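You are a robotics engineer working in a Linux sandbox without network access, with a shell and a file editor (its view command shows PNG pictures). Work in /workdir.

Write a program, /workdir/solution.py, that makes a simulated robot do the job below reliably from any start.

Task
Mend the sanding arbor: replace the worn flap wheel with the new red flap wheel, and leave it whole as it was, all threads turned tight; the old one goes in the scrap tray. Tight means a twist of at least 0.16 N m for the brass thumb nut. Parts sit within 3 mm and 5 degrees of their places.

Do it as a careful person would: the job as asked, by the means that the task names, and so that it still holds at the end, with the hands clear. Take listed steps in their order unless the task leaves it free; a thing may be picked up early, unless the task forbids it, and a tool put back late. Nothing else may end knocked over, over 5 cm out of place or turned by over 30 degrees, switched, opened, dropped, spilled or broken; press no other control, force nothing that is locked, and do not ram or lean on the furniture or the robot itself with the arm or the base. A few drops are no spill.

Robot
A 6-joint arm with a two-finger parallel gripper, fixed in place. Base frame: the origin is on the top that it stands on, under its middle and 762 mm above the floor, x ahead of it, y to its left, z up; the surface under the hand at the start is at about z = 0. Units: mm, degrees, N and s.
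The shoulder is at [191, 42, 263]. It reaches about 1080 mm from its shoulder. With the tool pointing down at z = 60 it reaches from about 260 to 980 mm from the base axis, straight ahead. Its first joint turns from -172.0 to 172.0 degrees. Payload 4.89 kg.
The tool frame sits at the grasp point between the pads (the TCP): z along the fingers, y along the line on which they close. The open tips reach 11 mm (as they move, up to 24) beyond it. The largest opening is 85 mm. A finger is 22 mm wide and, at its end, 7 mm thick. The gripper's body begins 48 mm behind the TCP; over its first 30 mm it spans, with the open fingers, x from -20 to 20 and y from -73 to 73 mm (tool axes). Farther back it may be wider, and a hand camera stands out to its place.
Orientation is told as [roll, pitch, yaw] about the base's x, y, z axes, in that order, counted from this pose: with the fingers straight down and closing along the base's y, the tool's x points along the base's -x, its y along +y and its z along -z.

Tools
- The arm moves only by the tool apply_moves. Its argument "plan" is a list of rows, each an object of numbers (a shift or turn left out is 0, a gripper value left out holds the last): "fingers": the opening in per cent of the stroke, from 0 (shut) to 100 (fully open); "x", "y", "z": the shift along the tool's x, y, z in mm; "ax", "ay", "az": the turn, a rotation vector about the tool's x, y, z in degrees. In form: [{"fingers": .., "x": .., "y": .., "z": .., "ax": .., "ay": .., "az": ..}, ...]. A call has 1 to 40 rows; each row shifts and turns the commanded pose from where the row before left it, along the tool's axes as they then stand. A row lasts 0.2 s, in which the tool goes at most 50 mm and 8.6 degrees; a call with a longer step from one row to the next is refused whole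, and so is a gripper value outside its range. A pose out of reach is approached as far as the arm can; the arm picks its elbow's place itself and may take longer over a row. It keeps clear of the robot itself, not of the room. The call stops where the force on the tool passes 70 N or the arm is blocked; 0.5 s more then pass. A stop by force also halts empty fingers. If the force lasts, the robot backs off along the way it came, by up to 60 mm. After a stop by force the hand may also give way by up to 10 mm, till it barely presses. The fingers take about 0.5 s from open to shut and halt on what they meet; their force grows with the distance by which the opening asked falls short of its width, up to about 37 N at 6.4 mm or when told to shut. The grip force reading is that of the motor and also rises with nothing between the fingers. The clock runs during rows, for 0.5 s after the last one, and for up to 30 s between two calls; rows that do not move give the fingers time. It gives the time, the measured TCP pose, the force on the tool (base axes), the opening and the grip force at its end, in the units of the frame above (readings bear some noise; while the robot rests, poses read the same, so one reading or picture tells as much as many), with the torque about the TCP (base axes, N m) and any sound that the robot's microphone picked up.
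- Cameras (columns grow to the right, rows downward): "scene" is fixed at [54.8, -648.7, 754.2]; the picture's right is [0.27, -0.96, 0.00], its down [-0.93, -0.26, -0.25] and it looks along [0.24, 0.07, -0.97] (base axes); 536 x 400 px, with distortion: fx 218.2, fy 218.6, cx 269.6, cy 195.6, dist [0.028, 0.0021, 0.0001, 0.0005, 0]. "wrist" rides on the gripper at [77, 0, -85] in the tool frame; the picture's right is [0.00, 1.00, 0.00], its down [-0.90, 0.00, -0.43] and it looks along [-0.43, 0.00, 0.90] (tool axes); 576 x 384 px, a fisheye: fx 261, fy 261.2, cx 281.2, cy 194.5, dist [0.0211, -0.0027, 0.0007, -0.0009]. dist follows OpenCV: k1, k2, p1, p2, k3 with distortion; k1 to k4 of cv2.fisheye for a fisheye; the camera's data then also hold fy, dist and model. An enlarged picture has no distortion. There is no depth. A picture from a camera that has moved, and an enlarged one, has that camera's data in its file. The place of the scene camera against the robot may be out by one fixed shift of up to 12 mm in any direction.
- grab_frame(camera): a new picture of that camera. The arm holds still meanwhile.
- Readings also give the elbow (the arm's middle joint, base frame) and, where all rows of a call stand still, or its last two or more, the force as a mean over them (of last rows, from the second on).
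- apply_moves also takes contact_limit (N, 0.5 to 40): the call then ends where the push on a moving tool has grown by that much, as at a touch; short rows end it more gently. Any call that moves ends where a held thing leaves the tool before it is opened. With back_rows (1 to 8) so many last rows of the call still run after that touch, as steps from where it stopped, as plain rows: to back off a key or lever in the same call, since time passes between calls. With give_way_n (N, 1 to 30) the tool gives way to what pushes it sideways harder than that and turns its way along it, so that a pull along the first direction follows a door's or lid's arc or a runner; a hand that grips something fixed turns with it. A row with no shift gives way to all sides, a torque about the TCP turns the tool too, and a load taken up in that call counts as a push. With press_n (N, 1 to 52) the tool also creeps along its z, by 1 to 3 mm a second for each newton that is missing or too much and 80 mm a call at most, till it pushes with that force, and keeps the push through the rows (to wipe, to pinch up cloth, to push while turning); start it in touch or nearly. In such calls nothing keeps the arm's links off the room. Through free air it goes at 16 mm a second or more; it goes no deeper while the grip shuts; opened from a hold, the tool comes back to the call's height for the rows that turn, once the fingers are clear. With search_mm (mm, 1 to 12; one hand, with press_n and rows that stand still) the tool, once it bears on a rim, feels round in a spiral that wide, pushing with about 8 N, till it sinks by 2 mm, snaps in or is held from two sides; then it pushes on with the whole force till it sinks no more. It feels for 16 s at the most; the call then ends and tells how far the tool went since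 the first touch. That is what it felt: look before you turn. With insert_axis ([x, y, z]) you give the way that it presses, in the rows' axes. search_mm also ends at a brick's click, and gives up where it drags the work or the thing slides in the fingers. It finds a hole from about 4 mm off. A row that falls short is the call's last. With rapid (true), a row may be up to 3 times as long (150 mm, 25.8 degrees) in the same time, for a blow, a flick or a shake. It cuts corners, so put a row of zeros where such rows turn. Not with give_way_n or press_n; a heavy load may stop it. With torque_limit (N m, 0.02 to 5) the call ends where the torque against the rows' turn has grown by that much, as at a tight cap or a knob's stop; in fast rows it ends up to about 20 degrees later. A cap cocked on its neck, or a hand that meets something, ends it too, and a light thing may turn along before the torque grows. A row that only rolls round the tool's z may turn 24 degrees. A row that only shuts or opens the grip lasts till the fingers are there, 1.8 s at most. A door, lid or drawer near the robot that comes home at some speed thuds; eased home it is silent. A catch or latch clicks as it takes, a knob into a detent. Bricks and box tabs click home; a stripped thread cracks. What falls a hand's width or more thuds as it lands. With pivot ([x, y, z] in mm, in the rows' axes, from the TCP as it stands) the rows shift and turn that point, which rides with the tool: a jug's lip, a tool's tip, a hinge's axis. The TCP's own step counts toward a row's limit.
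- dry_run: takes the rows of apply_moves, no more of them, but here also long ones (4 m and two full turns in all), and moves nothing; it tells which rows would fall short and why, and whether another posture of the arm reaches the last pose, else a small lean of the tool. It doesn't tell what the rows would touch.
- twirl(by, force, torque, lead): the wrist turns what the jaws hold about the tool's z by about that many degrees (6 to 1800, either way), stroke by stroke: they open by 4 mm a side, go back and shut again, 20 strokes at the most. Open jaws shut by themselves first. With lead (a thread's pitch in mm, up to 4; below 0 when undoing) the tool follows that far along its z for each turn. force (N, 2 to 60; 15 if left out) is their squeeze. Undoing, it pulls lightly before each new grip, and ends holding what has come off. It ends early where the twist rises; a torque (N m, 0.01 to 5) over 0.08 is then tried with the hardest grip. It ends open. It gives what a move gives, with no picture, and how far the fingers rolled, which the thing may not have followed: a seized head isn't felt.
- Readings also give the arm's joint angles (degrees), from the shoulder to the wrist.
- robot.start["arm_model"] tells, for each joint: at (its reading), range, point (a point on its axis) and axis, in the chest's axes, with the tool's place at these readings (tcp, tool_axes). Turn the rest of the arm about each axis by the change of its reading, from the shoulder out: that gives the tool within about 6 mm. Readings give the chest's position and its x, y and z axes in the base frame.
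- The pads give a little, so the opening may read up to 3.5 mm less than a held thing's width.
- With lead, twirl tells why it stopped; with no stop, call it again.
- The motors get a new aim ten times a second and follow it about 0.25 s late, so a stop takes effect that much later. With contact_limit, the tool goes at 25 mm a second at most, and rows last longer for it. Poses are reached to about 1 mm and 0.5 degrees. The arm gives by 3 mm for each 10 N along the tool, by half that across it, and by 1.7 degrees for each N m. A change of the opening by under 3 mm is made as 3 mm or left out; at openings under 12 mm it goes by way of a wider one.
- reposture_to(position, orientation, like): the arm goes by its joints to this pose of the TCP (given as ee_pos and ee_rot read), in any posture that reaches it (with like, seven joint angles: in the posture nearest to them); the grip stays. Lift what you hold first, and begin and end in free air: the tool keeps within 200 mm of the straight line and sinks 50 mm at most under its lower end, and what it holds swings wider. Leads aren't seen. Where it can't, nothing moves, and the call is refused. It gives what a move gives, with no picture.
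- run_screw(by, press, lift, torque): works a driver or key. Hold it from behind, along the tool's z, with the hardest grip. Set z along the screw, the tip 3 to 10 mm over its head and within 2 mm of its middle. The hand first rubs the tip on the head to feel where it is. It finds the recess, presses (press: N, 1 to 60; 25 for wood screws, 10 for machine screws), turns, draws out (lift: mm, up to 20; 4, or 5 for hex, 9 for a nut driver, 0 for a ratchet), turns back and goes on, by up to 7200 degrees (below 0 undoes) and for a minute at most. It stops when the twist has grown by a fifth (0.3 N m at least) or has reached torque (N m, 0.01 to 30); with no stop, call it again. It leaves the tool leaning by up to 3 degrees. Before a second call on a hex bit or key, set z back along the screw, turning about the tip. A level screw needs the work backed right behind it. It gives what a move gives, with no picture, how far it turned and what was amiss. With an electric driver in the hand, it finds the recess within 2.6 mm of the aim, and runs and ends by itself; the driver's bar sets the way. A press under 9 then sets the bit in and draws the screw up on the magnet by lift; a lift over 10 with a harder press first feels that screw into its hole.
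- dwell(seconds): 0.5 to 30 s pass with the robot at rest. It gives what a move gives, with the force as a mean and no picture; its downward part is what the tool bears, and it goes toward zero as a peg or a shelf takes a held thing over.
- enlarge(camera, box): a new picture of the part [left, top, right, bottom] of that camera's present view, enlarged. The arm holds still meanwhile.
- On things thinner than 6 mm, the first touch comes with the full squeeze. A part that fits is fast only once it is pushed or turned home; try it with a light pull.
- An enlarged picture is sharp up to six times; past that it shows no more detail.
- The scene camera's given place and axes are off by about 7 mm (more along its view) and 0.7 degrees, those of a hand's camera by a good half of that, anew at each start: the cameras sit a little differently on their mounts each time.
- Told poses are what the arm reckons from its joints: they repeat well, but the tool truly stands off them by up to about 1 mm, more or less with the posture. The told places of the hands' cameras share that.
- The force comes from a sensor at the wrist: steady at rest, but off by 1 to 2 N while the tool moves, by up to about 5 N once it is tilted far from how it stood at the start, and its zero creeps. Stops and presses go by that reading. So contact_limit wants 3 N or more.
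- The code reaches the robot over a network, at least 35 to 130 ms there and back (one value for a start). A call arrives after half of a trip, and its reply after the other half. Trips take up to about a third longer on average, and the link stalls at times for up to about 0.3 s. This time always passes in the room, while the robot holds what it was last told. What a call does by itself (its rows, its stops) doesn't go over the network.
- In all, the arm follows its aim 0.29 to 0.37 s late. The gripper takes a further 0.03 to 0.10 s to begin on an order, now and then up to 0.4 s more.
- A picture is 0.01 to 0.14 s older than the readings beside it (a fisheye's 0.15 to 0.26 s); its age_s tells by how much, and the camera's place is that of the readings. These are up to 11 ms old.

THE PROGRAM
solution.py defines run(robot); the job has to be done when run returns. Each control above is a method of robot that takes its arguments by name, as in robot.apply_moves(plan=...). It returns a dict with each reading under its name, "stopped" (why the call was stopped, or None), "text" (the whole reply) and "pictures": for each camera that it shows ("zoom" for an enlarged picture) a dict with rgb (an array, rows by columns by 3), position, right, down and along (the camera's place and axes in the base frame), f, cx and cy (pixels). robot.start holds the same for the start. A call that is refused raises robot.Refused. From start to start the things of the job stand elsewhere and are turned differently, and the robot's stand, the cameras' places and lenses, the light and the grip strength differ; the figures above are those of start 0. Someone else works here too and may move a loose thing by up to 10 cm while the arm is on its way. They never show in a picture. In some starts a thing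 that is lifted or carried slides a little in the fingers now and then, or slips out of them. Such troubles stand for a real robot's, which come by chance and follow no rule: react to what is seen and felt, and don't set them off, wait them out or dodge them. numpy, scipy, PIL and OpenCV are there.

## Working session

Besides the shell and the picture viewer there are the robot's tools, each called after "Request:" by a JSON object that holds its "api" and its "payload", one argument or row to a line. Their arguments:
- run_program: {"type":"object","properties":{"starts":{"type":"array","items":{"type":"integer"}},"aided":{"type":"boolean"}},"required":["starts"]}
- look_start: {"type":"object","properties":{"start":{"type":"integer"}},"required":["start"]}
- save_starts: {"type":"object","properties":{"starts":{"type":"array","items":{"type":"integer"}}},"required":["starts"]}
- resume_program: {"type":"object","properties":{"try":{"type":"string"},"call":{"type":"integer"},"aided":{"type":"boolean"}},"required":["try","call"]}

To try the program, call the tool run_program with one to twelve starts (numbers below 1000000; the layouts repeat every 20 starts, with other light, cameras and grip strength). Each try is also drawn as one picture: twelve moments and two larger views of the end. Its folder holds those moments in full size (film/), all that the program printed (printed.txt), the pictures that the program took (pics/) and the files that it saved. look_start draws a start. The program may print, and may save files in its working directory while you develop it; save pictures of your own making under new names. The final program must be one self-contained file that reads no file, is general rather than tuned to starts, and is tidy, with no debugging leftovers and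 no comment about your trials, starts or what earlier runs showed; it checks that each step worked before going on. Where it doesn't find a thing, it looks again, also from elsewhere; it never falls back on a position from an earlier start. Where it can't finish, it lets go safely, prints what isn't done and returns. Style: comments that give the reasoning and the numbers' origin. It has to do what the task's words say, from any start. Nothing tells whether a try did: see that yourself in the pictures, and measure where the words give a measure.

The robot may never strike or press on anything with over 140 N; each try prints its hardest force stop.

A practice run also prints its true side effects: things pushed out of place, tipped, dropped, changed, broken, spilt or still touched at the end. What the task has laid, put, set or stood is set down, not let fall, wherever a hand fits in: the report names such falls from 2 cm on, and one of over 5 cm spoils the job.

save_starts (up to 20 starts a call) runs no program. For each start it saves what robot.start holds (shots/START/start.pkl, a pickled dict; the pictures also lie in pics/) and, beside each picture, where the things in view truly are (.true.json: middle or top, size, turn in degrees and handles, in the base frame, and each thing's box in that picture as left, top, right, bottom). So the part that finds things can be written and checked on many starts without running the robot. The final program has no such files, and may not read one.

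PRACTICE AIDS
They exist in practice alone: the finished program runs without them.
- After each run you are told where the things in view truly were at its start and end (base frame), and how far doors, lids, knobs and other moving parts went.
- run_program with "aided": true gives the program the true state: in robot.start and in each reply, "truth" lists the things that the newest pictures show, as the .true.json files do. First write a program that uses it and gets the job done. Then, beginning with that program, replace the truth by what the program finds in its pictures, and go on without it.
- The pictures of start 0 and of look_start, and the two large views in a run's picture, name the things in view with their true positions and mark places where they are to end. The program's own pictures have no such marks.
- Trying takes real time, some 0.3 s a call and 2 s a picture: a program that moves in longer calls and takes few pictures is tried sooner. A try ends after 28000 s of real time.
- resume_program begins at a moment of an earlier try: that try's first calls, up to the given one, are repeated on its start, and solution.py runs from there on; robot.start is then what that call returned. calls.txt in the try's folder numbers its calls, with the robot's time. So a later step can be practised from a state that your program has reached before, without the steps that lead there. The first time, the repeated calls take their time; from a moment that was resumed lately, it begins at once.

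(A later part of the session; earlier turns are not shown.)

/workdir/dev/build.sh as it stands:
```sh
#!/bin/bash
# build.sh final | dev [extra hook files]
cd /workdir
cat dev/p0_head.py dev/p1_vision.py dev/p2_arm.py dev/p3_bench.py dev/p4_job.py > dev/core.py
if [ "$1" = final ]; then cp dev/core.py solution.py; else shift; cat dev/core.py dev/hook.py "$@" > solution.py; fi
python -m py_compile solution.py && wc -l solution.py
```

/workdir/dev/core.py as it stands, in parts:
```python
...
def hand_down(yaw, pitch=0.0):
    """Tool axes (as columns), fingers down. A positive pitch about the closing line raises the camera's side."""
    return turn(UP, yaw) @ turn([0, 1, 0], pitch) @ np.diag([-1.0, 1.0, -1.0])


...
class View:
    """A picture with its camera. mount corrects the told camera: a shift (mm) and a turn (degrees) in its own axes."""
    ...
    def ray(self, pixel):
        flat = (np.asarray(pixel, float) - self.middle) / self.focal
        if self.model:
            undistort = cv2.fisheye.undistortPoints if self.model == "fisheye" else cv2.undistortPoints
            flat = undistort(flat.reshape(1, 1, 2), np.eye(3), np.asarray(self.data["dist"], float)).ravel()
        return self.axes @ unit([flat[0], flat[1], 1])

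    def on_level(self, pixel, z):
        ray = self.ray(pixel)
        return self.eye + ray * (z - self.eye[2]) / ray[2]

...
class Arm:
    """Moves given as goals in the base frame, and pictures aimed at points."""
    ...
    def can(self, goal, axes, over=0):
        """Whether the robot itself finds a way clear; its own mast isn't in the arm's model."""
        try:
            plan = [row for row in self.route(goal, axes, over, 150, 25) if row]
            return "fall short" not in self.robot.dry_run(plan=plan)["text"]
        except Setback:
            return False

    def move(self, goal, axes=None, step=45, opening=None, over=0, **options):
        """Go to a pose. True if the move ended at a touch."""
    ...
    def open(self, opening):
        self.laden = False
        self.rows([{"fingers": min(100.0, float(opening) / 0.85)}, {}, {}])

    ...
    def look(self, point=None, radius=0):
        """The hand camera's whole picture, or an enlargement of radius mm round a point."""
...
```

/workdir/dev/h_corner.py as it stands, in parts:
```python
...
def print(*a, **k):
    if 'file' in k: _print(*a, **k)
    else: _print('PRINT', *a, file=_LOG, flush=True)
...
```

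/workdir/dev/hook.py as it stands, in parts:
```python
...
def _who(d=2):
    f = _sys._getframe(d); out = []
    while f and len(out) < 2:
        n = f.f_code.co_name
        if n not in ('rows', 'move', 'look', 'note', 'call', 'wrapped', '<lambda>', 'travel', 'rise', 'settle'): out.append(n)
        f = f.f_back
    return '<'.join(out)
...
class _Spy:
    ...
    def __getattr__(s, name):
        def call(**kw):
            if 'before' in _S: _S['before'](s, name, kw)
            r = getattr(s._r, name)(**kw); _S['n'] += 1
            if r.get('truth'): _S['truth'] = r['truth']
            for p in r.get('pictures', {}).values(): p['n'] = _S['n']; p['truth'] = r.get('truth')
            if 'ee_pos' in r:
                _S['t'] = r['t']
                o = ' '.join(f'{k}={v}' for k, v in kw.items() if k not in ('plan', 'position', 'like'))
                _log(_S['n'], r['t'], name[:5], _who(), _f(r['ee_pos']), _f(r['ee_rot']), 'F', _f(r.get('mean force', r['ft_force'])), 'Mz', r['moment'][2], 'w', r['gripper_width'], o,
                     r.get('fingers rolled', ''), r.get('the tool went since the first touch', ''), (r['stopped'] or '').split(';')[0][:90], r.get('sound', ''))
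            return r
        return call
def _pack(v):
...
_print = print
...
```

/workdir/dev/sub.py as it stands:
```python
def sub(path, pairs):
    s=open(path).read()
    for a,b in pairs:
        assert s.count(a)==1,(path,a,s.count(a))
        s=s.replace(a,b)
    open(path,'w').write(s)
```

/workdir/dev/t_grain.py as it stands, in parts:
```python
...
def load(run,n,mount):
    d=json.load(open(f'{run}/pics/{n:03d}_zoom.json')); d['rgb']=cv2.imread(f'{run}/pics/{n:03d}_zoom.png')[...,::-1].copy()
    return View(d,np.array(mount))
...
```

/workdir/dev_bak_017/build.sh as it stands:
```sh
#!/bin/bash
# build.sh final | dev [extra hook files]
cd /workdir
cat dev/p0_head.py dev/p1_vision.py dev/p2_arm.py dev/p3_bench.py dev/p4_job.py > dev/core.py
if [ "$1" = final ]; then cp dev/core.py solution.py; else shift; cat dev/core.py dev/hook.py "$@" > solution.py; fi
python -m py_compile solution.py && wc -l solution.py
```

View /workdir/runs/041_start216/film.png

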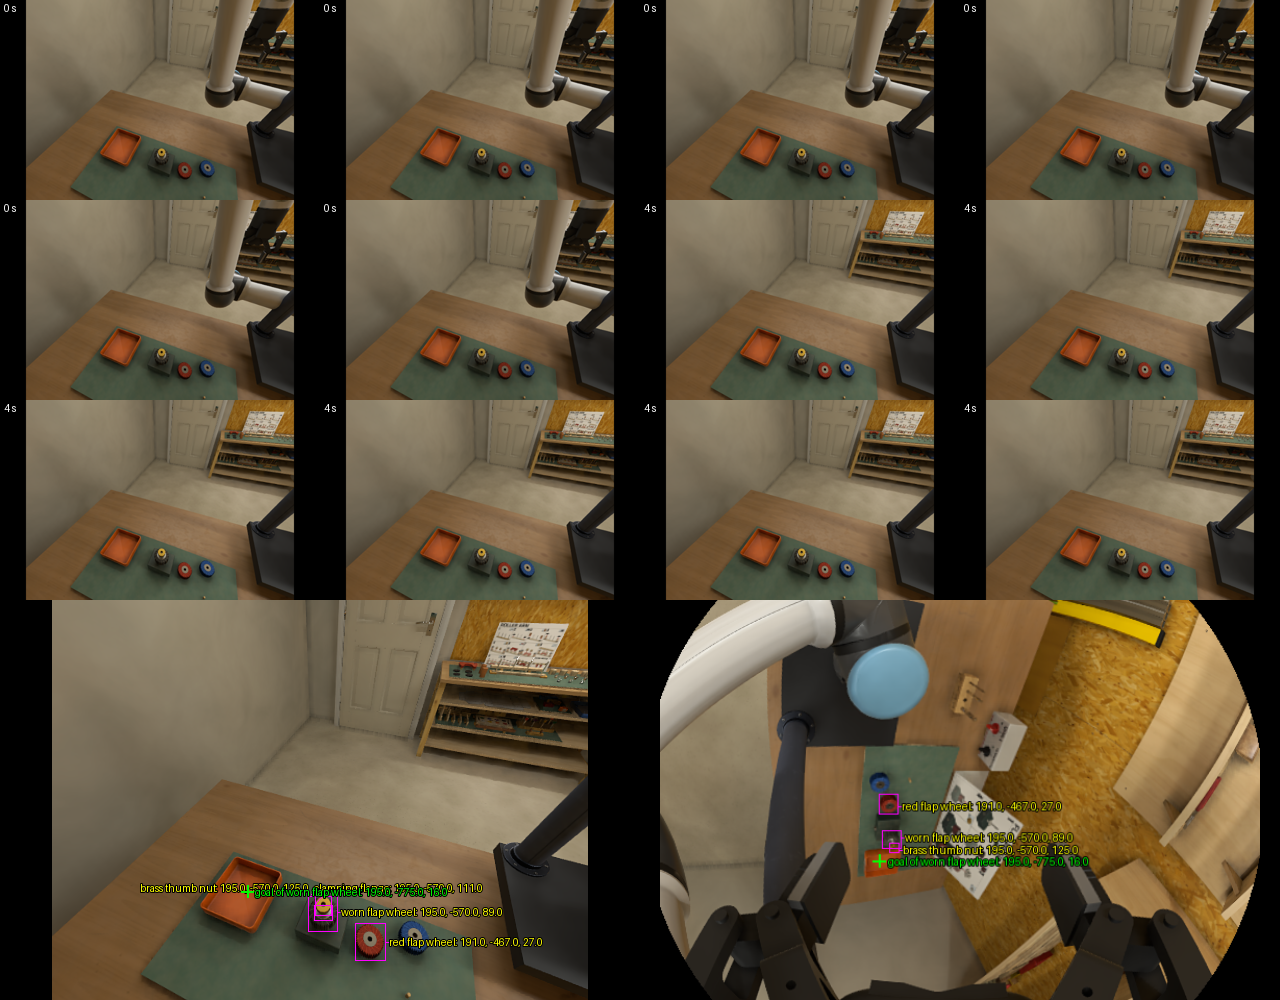

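```bash
cd /workdir; cat > dev/h_mast.py <<'EOF'

def run(robot):
    arm = Arm(robot)
    _print(arm.joints, robot.start['pictures']['scene']['position'])
    import pickle
    out = []
    def shot(name):
        v = arm.look(); cv2.imwrite(name + '.png', v.rgb[..., ::-1]); out.append(v.data)
    arm.move(np.array([330., -330, 450]), hand_down(0))
    shot('a')
    for i, (yaw, pitch) in enumerate(((20, 45), (20, 80), (-20, 80))):
        arm.move(arm.tcp, hand_down(yaw, pitch)); shot('b%d' % i)
    pickle.dump(out, open('views.pkl', 'wb'))
EOF
dev/build.sh dev dev/h_mast.py; python - <<'EOF'
import pickle,glob,os
for d in sorted(glob.glob('/workdir/shots/*'), key=lambda d:int(os.path.basename(d))):
    s=pickle.load(open(d+'/start.pkl','rb')); print(os.path.basename(d), s['joint angles'][0], [round(x) for x in s['pictures']['scene']['position']], end=' | ')
EOF
```

```text
1618 solution.py
0 -72.2 [55, -649, 754] | 1 -64.5 [226, -649, 754] | 2 -60.7 [62, -645, 598] | 3 -68.7 [61, -648, 597] | 4 -99.7 [390, -655, 757] | 5 -107.4 [387, -654, 758] | 6 -102.6 [214, -653, 595] | 7 -72.4 [53, -649, 754] | 8 -65.9 [62, -648, 598] | 9 -59.7 [401, 481, 606] | 10 -107.8 [212, -648, 595] | 11 -117.1 [392, -498, 756] | 12 -102.4 [213, -648, 595] | 13 -89.9 [395, 481, 610] | 14 -89.1 [397, -508, 596] | 15 -88.1 [386, 486, 609] | 16 82.0 [391, 632, 770] | 17 -99.4 [397, -653, 754] | 18 37.9 [58, 494, 596] | 19 -75.9 [225, -645, 595] | 62 81.7 [220, 480, 614] | 100 73.5 [387, -653, 758] | 101 -106.0 [392, -646, 756] | 102 -99.6 [409, 482, 614] | 103 77.8 [402, 630, 614] | 104 -113.3 [216, -499, 754] | 105 -79.4 [59, -653, 756] | 106 -73.2 [53, -499, 754] | 107 83.8 [388, 485, 768] | 108 -99.5 [390, 484, 607] | 109 79.6 [390, -503, 757] | 110 -119.8 [386, -647, 600] | 111 -46.2 [223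, -498, 754] | 112 72.5 [40, 633, 770] | 113 -64.9 [227, -647, 595] | 114 -114.0 [44, -649, 595] | 115 -111.1 [388, -653, 598] | 116 -106.9 [391, -656, 597] | 117 -100.8 [215, -647, 594] | 118 23.1 [56, 494, 756] | 216 77.6 [386, -505, 600] | 221 -76.7 [58, -496, 596] | 222 -81.2 [388, 489, 762] | 223 84.0 [407, 633, 766] | 224 -75.8 [395, 631, 611] | 225 -107.4 [392, -656, 756] | 226 -111.1 [394, -509, 757] | 227 -70.9 [62, -646, 598] | 228 -57.3 [228, -498, 595] | 229 -115.0 [388, -501, 598] | 230 83.4 [393, 482, 767] | 236 -99.3 [391, -507, 757] | 256 -107.6 [389, -496, 597] | 276 76.3 [55, 481, 770] | 296 -85.4 [397, 484, 762] | 316 -64.6 [223, -646, 754] | 336 -109.0 [388, -645, 599] | 356 -62.5 [60, -647, 756] | 376 -76.0 [61, -651, 757] | 396 -55.3 [62, -497, 598] | 
```

Request:
{"api": "run_program", "payload": {
  "starts": [0,221,222,224],
  "aided": true
}}

```text
start 0: the program crashed; ended at 9 s after 7 calls; force stops 0; side effects: none; picture: runs/042_start0/film.png
truly, at the start (base frame, mm): red flap wheel middle [235.0, -500.0, 27.0], turned 171.0 degrees; clamping flange middle [145.0, -720.0, 111.0], turned -90.0 degrees; brass thumb nut middle [145.0, -720.0, 125.0], turned -90.0 degrees; worn flap wheel middle [145.0, -720.0, 89.0], turned -90.0 degrees; scrap tray top [145.0, -925.0, 16.0], turned -90.0 degrees; drill bit middle [300.0, -269.0, 65.0], turned -90.0 degrees; drill bit middle [300.0, -217.0, 65.0], turned -90.0 degrees; drill bit middle [300.0, -191.0, 65.0], turned -90.0 degrees; drill power switch middle [425.0, -318.0, 46.0], turned to 0.0 degrees (shut 0.0, open 90.0); extraction switch middle [425.0, -402.0, 46.0], turned to 0.0 degrees (shut 0.0, open 90.0); bit stand middle [300.0, -230.0, 20.0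], turned -90.0 degrees; blue flap wheel middle [100.0, -530.0, 27.0], turned -90.0 degrees
truly, at the end (base frame, mm): red flap wheel middle [235.0, -500.0, 27.0], turned 171.0 degrees; clamping flange middle [145.0, -720.0, 111.0], turned -90.0 degrees; brass thumb nut middle [145.0, -720.0, 125.0], turned -90.0 degrees; worn flap wheel middle [145.0, -720.0, 89.0], turned -90.0 degrees; scrap tray top [145.0, -925.0, 16.0], turned -90.0 degrees; drill bit middle [300.0, -269.0, 65.0], turned -90.0 degrees; drill bit middle [300.0, -217.0, 65.0], turned -90.0 degrees; drill bit middle [300.0, -191.0, 65.0], turned -90.0 degrees; drill power switch middle [425.0, -318.0, 46.0], turned to 0.0 degrees (shut 0.0, open 90.0); extraction switch middle [425.0, -402.0, 46.0], turned to 0.0 degrees (shut 0.0, open 90.0); bit stand middle [300.0, -230.0, 20.0], turned -90.0 degrees
truly, parts that move: drill power switch turns from 0 (shut) to 90 (open) degrees: 0 at the start, 0 to 0 on the way, 0 at the end; extraction switch turns from 0 (shut) to 90 (open) degrees: 0 at the start, 0 to 0 on the way, 0 at the end
[-72.2 -10.6   0.  110.6 100.   90.  -72.2] [  54.8 -648.7  754.2]
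Traceback (most recent call last):
  File "solution.py", line 1617, in run
    arm.move(arm.tcp, hand_down(yaw, pitch)); shot('b%d' % i)
    ~~~~~~~~^^^^^^^^^^^^^^^^^^^^^^^^^^^^^^^^
  File "solution.py", line 618, in move
    self.aim, touched = axes, self.rows(plan + [{}], **options)
                              ~~~~~~~~~^^^^^^^^^^^^^^^^^^^^^^^^
  File "solution.py", line 567, in rows
    raise Setback(self.stopped)
<run_path>.Setback: stopped in row 6: the arm was blocked (forearm on something outside); the commanded pose is now the measured one

start 221: the program crashed; ended at 8 s after 7 calls; force stops 0; side effects: none; picture: runs/042_start221/film.png
truly, at the start (base frame, mm): red flap wheel middle [255.0, -381.0, 27.0], turned 31.0 degrees; clamping flange middle [195.0, -620.0, 111.0], turned -90.0 degrees; brass thumb nut middle [195.0, -620.0, 125.0], turned -90.0 degrees; worn flap wheel middle [195.0, -620.0, 89.0], turned -90.0 degrees; scrap tray top [195.0, -825.0, 16.0], turned -90.0 degrees; blue flap wheel middle [150.0, -430.0, 27.0], turned -90.0 degrees; extraction switch middle [475.0, -302.0, 46.0], turned to 0.0 degrees (shut 0.0, open 90.0); drill bit middle [350.0, -169.0, 65.0], turned -90.0 degrees; flap wheel leaflet middle [497.0, -627.0, 143.0], turned -91.0 degrees; arbor holder middle [195.0, -620.0, 69.0], turned -90.0 degrees; drill power switch middle [475.0, -218.0, 46.0], turned to 0.0 degrees (shut 0.0, open 90.0); drill bit middle [350.0, -117.0, 65.0], turned -90.0 degrees; flap wheel board middle [250.0, -620.0, 15.0], turned -90.0 degrees; drill bit middle [350.0, -91.0, 65.0], turned -90.0 degrees; bit stand middle [350.0, -130.0, 20.0], turned -90.0 degrees
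truly, at the end (base frame, mm): red flap wheel middle [255.0, -381.0, 27.0], turned 31.0 degrees; clamping flange middle [195.0, -620.0, 111.0], turned -90.0 degrees; brass thumb nut middle [195.0, -620.0, 125.0], turned -90.0 degrees; worn flap wheel middle [195.0, -620.0, 89.0], turned -90.0 degrees; scrap tray top [195.0, -825.0, 16.0], turned -90.0 degrees; drill bit middle [350.0, -169.0, 65.0], turned -90.0 degrees; extraction switch middle [475.0, -302.0, 46.0], turned to 0.0 degrees (shut 0.0, open 90.0); drill bit middle [350.0, -117.0, 65.0], turned -90.0 degrees; drill power switch middle [475.0, -218.0, 46.0], turned to 0.0 degrees (shut 0.0, open 90.0)
truly, parts that move: extraction switch turns from 0 (shut) to 90 (open) degrees: 0 at the start, 0 to 0 on the way, 0 at the end; drill power switch turns from 0 (shut) to 90 (open) degrees: 0 at the start, 0 to 0 on the way, 0 at the end
[-76.7  -4.6   0.  111.2 106.6  90.  -76.8] [  58.5 -496.   595.9]
Traceback (most recent call last):
  File "solution.py", line 1617, in run
    arm.move(arm.tcp, hand_down(yaw, pitch)); shot('b%d' % i)
    ~~~~~~~~^^^^^^^^^^^^^^^^^^^^^^^^^^^^^^^^
  File "solution.py", line 618, in move
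    self.aim, touched = axes, self.rows(plan + [{}], **options)
                              ~~~~~~~~~^^^^^^^^^^^^^^^^^^^^^^^^
  File "solution.py", line 567, in rows
    raise Setback(self.stopped)
<run_path>.Setback: stopped in row 2: the arm was blocked (forearm on something outside); the commanded pose is now the measured one

start 222: the program ran to its end; ended at 9 s after 8 calls; force stops 0; side effects: none; picture: runs/042_start222/film.png
truly, at the start (base frame, mm): red flap wheel middle [356.0, -620.0, 27.0], turned 122.0 degrees; clamping flange middle [245.0, -720.0, 111.0], turned -90.0 degrees; brass thumb nut middle [245.0, -720.0, 125.0], turned -90.0 degrees; worn flap wheel middle [245.0, -720.0, 89.0], turned -90.0 degrees; scrap tray top [245.0, -925.0, 16.0], turned -90.0 degrees; drill bit middle [400.0, -269.0, 65.0], turned -90.0 degrees; blue flap wheel middle [200.0, -530.0, 27.0], turned -90.0 degrees; drill bit middle [400.0, -217.0, 65.0], turned -90.0 degrees; drill bit middle [400.0, -191.0, 65.0], turned -90.0 degrees; bit stand middle [400.0, -230.0, 20.0], turned -90.0 degrees; extraction switch middle [525.0, -402.0, 46.0], turned to 0.0 degrees (shut 0.0, open 90.0); drill power switch middle [525.0, -318.0, 46.0], turned to 0.0 degrees (shut 0.0, open 90.0)
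truly, at the end (base frame, mm): red flap wheel middle [356.0, -620.0, 27.0], turned 122.0 degrees; clamping flange middle [245.0, -720.0, 111.0], turned -90.0 degrees; brass thumb nut middle [245.0, -720.0, 125.0], turned -90.0 degrees; worn flap wheel middle [245.0, -720.0, 89.0], turned -90.0 degrees; scrap tray top [245.0, -925.0, 16.0], turned -90.0 degrees; drill bit middle [400.0, -269.0, 65.0], turned -90.0 degrees; drill bit middle [400.0, -217.0, 65.0], turned -90.0 degrees; drill bit middle [400.0, -191.0, 65.0], turned -90.0 degrees; bit stand middle [400.0, -230.0, 20.0], turned -90.0 degrees; drill power switch middle [525.0, -318.0, 46.0], turned to 0.0 degrees (shut 0.0, open 90.0)
truly, parts that move: extraction switch turns from 0 (shut) to 90 (open) degrees: 0 at the start, 0 to 0 on the way, 0 at the end; drill power switch turns from 0 (shut) to 90 (open) degrees: 0 at the start, 0 to 0 on the way, 0 at the end
[-81.2  -7.2   0.  105.6  98.4  90.2 -81.3] [387.7 489.1 762.1]

start 224: the program crashed; ended at 9 s after 7 calls; force stops 0; side effects: none; picture: runs/042_start224/film.png
truly, at the start (base frame, mm): red flap wheel middle [316.0, -450.0, 27.0], turned 103.0 degrees; clamping flange middle [195.0, -670.0, 111.0], turned -90.0 degrees; brass thumb nut middle [195.0, -670.0, 125.0], turned -90.0 degrees; worn flap wheel middle [195.0, -670.0, 89.0], turned -90.0 degrees; scrap tray top [195.0, -875.0, 16.0], turned -90.0 degrees; extraction switch middle [475.0, -352.0, 46.0], turned to 0.0 degrees (shut 0.0, open 90.0); drill bit middle [350.0, -219.0, 65.0], turned -90.0 degrees; blue flap wheel middle [150.0, -480.0, 27.0], turned -90.0 degrees; plywood strip middle [541.0, -730.0, 576.0], turned -90.0 degrees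; flap wheel leaflet middle [490.0, -670.0, 143.0], turned -90.0 degrees; drill power switch middle [475.0, -268.0, 46.0], turned to 0.0 degrees (shut 0.0, open 90.0); drill bit middle [350.0, -167.0, 65.0], turned -90.0 degrees; arbor holder middle [195.0, -670.0, 69.0], turned -90.0 degrees; flap wheel board middle [250.0, -670.0, 15.0], turned -90.0 degrees
truly, at the end (base frame, mm): red flap wheel middle [316.0, -450.0, 27.0], turned 103.0 degrees; clamping flange middle [195.0, -670.0, 111.0], turned -90.0 degrees; brass thumb nut middle [195.0, -670.0, 125.0], turned -90.0 degrees; worn flap wheel middle [195.0, -670.0, 89.0], turned -90.0 degrees; scrap tray top [195.0, -875.0, 16.0], turned -90.0 degrees; drill bit middle [350.0, -219.0, 65.0], turned -90.0 degrees; drill bit middle [350.0, -141.0, 65.0], turned -90.0 degrees; extraction switch middle [475.0, -352.0, 46.0], turned to 0.0 degrees (shut 0.0, open 90.0); drill power switch middle [475.0, -268.0, 46.0], turned to 0.0 degrees (shut 0.0, open 90.0)
truly, parts that move: extraction switch turns from 0 (shut) to 90 (open) degrees: 0 at the start, 0 to 0 on the way, 0 at the end; drill power switch turns from 0 (shut) to 90 (open) degrees: 0 at the start, 0 to 0 on the way, 0 at the end
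[-75.8   1.3   0.   96.3  97.7  90.  -75.8] [394.6 630.7 611. ]
Traceback (most recent call last):
  File "solution.py", line 1617, in run
    arm.move(arm.tcp, hand_down(yaw, pitch)); shot('b%d' % i)
    ~~~~~~~~^^^^^^^^^^^^^^^^^^^^^^^^^^^^^^^^
  File "solution.py", line 618, in move
    self.aim, touched = axes, self.rows(plan + [{}], **options)
                              ~~~~~~~~~^^^^^^^^^^^^^^^^^^^^^^^^
  File "solution.py", line 567, in rows
    raise Setback(self.stopped)
<run_path>.Setback: stopped in row 4: the arm was blocked (forearm on something outside); the commanded pose is now the measured one
```

```bash
cd /workdir; python - <<'EOF'
import cv2, numpy as np, os
rows=[]
for n in (0,221,222,224):
    ims=[cv2.imread(f'runs/042_start{n}/{k}.png') if os.path.exists(f'runs/042_start{n}/{k}.png') else np.zeros((384,576,3),np.uint8) for k in ('b0','b1')]
    rows.append(np.hstack(ims))
cv2.imwrite('/tmp/m.png', np.vstack(rows))
EOF
```

```text
(no output)
```

View /tmp/m.png

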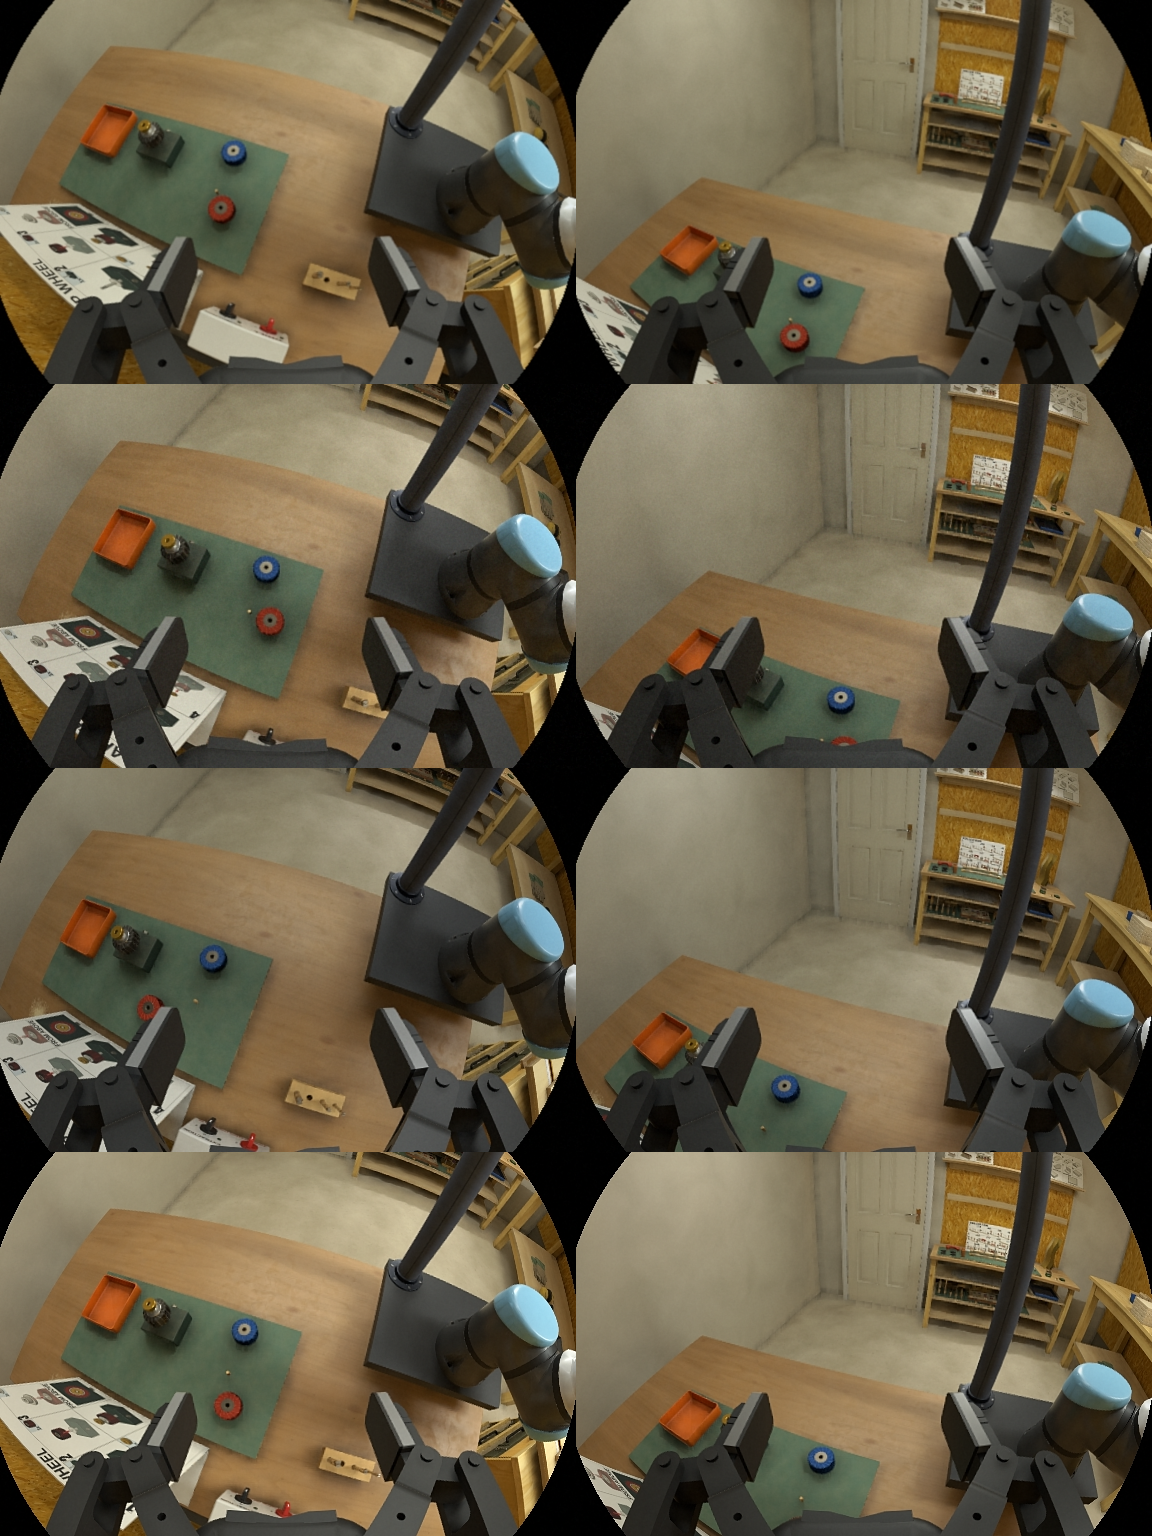

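```bash
cd /workdir; cat > /tmp/t3.py <<'EOF'
import pickle, sys, numpy as np, glob, os
sys.path.insert(0,'dev')
from core import *
np.set_printoptions(suppress=True, linewidth=200)
vs=[View(d) for d in pickle.load(open('runs/042_start222/views.pkl','rb'))]
for z in (0,20,30): print(z, vs[1].on_level((408,886-768),z).round(0), vs[1].on_level((388,873-768),z).round(0), vs[1].on_level((366,982-768),z).round(0),vs[1].on_level((505,1018-768),z).round(0))
# mast's edges in b1 at some rows
for (ul,ur,v) in ((1021-576,1048-576,775-768),(1003-576,1031-576,880-768)):
    rl,rr=vs[2].ray((ul,v)),vs[2].ray((ur,v)); e=vs[2].eye
    print(e.round(0), np.degrees(np.arctan2(rl[1],rl[0])).round(1), np.degrees(np.arctan2(rr[1],rr[0])).round(1), (rl[2]/np.hypot(*rl[:2])).round(2))
s=pickle.load(open('shots/216/start.pkl','rb')); print(s['arm_model']); print(s['text'][:1500])
EOF
python /tmp/t3.py
```

```text
0 [-196. -136.    0.] [-216. -202.    0.] [ 126. -198.    0.] [ 89. 244.   0.]
20 [-177. -142.   20.] [-196. -206.   20.] [ 134. -203.   20.] [ 98. 224.  20.]
30 [-167. -146.   30.] [-187. -209.   30.] [ 138. -205.   30.] [102. 213.  30.]
[ 396. -306.  540.] 167.4 162.2 0.15
[ 396. -306.  540.] 167.8 162.0 -0.23
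{'at': [77.56, -91.22, 0.0, 81.09, -10.08, 90.08, 77.5], 'range': [[-170.0, 170.0], [-95.0, 112.0], [0.0, 0.0], [2.0, 164.0], [-66.0, 273.0], [-170.0, 170.0], [-175.0, 175.0]], 'point': [[60.0, 0.0, 0.0], [-74.8, 29.7, 0.0], [-74.8, 29.7, 0.0], [-38.4, -413.4, -9.0], [-53.2, -480.7, 376.9], [-177.3, -453.3, 376.9], [-155.6, -355.6, 277.0]], 'axis': [[0.0, 0.0, 1.0], [-0.9765, 0.2155, 0.0], [0.0, 0.0, 0.0], [-0.9765, 0.2155, 0.0], [0.9765, -0.2155, 0.0], [-0.2155, -0.9765, -0.0007], [0.0016, 0.0004, -1.0]], 'slides': [False, False, False, False, False, False, False], 'tcp': [-155.3, -355.6, 134.9], 'tool_axes': [[-1.0, -0.0009, -0.0016], [-0.0009, 1.0, 0.0004], [0.0016, 0.0004, -1.0]]}
t: 0.0
ee_pos: [-155.4, -355.7, 397.9]
ee_rot: [0.0, -0.1, 0.0]
ft_force: [0.0, 0.0, 0.0]
moment: [0.0, 0.0, 0.0]
gripper_width: 85.2
gripper_force: 0.0
joint angles: [77.6, -91.2, 0.0, 81.1, -10.1, 90.1, 77.5]
elbow: [-37.9, -413.0, 253.9]
chest position: [0.0, -0.1, 263.0]
chest axes: [[1.0, -0.0002, 0.0], [0.0002, 1.0, 0.0], [0.0, 0.0, 1.0]]
```

```bash
cd /workdir; python - <<'EOF'
import sys; sys.path.insert(0,'dev')
from sub import sub
sub('dev/hook.py', [("""            return r
        return call""", """                lean = [l for l in r['text'].splitlines() if 'leant' in l or 'hardest press' in l or 'stops so far' in l]
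                if lean and lean != _S.get('lean'): _S['lean'] = lean; print('LEAN', _S['n'], _who(), lean)
            return r
        return call""")])
EOF
cat > dev/h_mast.py <<'EOF'

def run(robot):
    arm = Arm(robot)
    import pickle
    out = []
    def shot(name):
        v = arm.look(); cv2.imwrite(name + '.png', v.rgb[..., ::-1]); out.append(v.data)
    arm.move(np.array([150., -480, 450]), hand_down(180))
    for i, (at, yaw, pitch) in enumerate((((200, -480, 500), 180, 85), ((200, -400, 550), 215, 100), ((150, -400, 550), 250, 100))):
        if arm.can(np.array(at, float), hand_down(yaw, pitch)):
            arm.move(np.array(at, float), hand_down(yaw, pitch)); shot('b%d' % i)
        else: _print('no', i)
        pickle.dump(out, open('views.pkl', 'wb'))
EOF
dev/build.sh dev dev/h_mast.py
```

```text
1620 solution.py
```

Request:
{"api": "run_program", "payload": {
  "starts": [12,14],
  "aided": true
}}

```text
start 12: the program ran to its end; ended at 6 s after 4 calls; force stops 0; side effects: none; picture: runs/043_start12/film.png
truly, at the start (base frame, mm): red flap wheel middle [3.0, -732.0, 27.0], turned 8.0 degrees; clamping flange middle [95.0, -720.0, 111.0], turned -90.0 degrees; brass thumb nut middle [95.0, -720.0, 125.0], turned -90.0 degrees; worn flap wheel middle [95.0, -720.0, 89.0], turned -90.0 degrees; scrap tray top [95.0, -925.0, 16.0], turned -90.0 degrees; blue flap wheel middle [50.0, -530.0, 27.0], turned -90.0 degrees; arbor holder middle [95.0, -720.0, 69.0], turned -90.0 degrees; flap wheel board middle [150.0, -720.0, 15.0], turned -90.0 degrees; drill bit middle [250.0, -269.0, 65.0], turned -90.0 degrees; extraction switch middle [375.0, -402.0, 46.0], turned to 0.0 degrees (shut 0.0, open 90.0); flap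 wheel leaflet middle [389.0, -720.0, 143.0], turned -90.0 degrees; drill bit middle [250.0, -217.0, 65.0], turned -90.0 degrees
truly, at the end (base frame, mm): red flap wheel middle [3.0, -732.0, 27.0], turned 8.0 degrees; clamping flange middle [95.0, -720.0, 111.0], turned -90.0 degrees; brass thumb nut middle [95.0, -720.0, 125.0], turned -90.0 degrees; worn flap wheel middle [95.0, -720.0, 89.0], turned -90.0 degrees; scrap tray top [95.0, -925.0, 16.0], turned -90.0 degrees; blue flap wheel middle [50.0, -530.0, 27.0], turned -90.0 degrees; drill bit middle [250.0, -269.0, 65.0], turned -90.0 degrees
truly, parts that move: extraction switch turns from 0 (shut) to 90 (open) degrees: 0 at the start, 0 to 0 on the way, 0 at the end
no 0
no 1
no 2

start 14: the program ran to its end; ended at 6 s after 4 calls; force stops 0; side effects: none; picture: runs/043_start14/film.png
truly, at the start (base frame, mm): red flap wheel middle [210.0, -504.0, 27.0], turned -29.0 degrees; clamping flange middle [95.0, -670.0, 111.0], turned -90.0 degrees; brass thumb nut middle [95.0, -670.0, 125.0], turned -90.0 degrees; worn flap wheel middle [95.0, -670.0, 89.0], turned -90.0 degrees; scrap tray top [95.0, -875.0, 16.0], turned -90.0 degrees; arbor holder middle [95.0, -670.0, 69.0], turned -90.0 degrees; flap wheel board middle [150.0, -670.0, 15.0], turned -90.0 degrees; flap wheel leaflet middle [395.0, -768.0, 143.0], turned -90.0 degrees; blue flap wheel middle [50.0, -480.0, 27.0], turned -90.0 degrees; extraction switch middle [375.0, -352.0, 46.0], turned to 0.0 degrees (shut 0.0, open 90.0); scrap tray middle [95.0, -875.0, 30.0], turned -90.0 degrees
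truly, at the end (base frame, mm): red flap wheel middle [210.0, -504.0, 27.0], turned -29.0 degrees; clamping flange middle [95.0, -670.0, 111.0], turned -90.0 degrees; brass thumb nut middle [95.0, -670.0, 125.0], turned -90.0 degrees; worn flap wheel middle [95.0, -670.0, 89.0], turned -90.0 degrees; scrap tray top [95.0, -875.0, 16.0], turned -90.0 degrees; blue flap wheel middle [50.0, -480.0, 27.0], turned -90.0 degrees
truly, parts that move: extraction switch turns from 0 (shut) to 90 (open) degrees: 0 at the start, 0 to 0 on the way, 0 at the end
no 0
no 1
no 2
```

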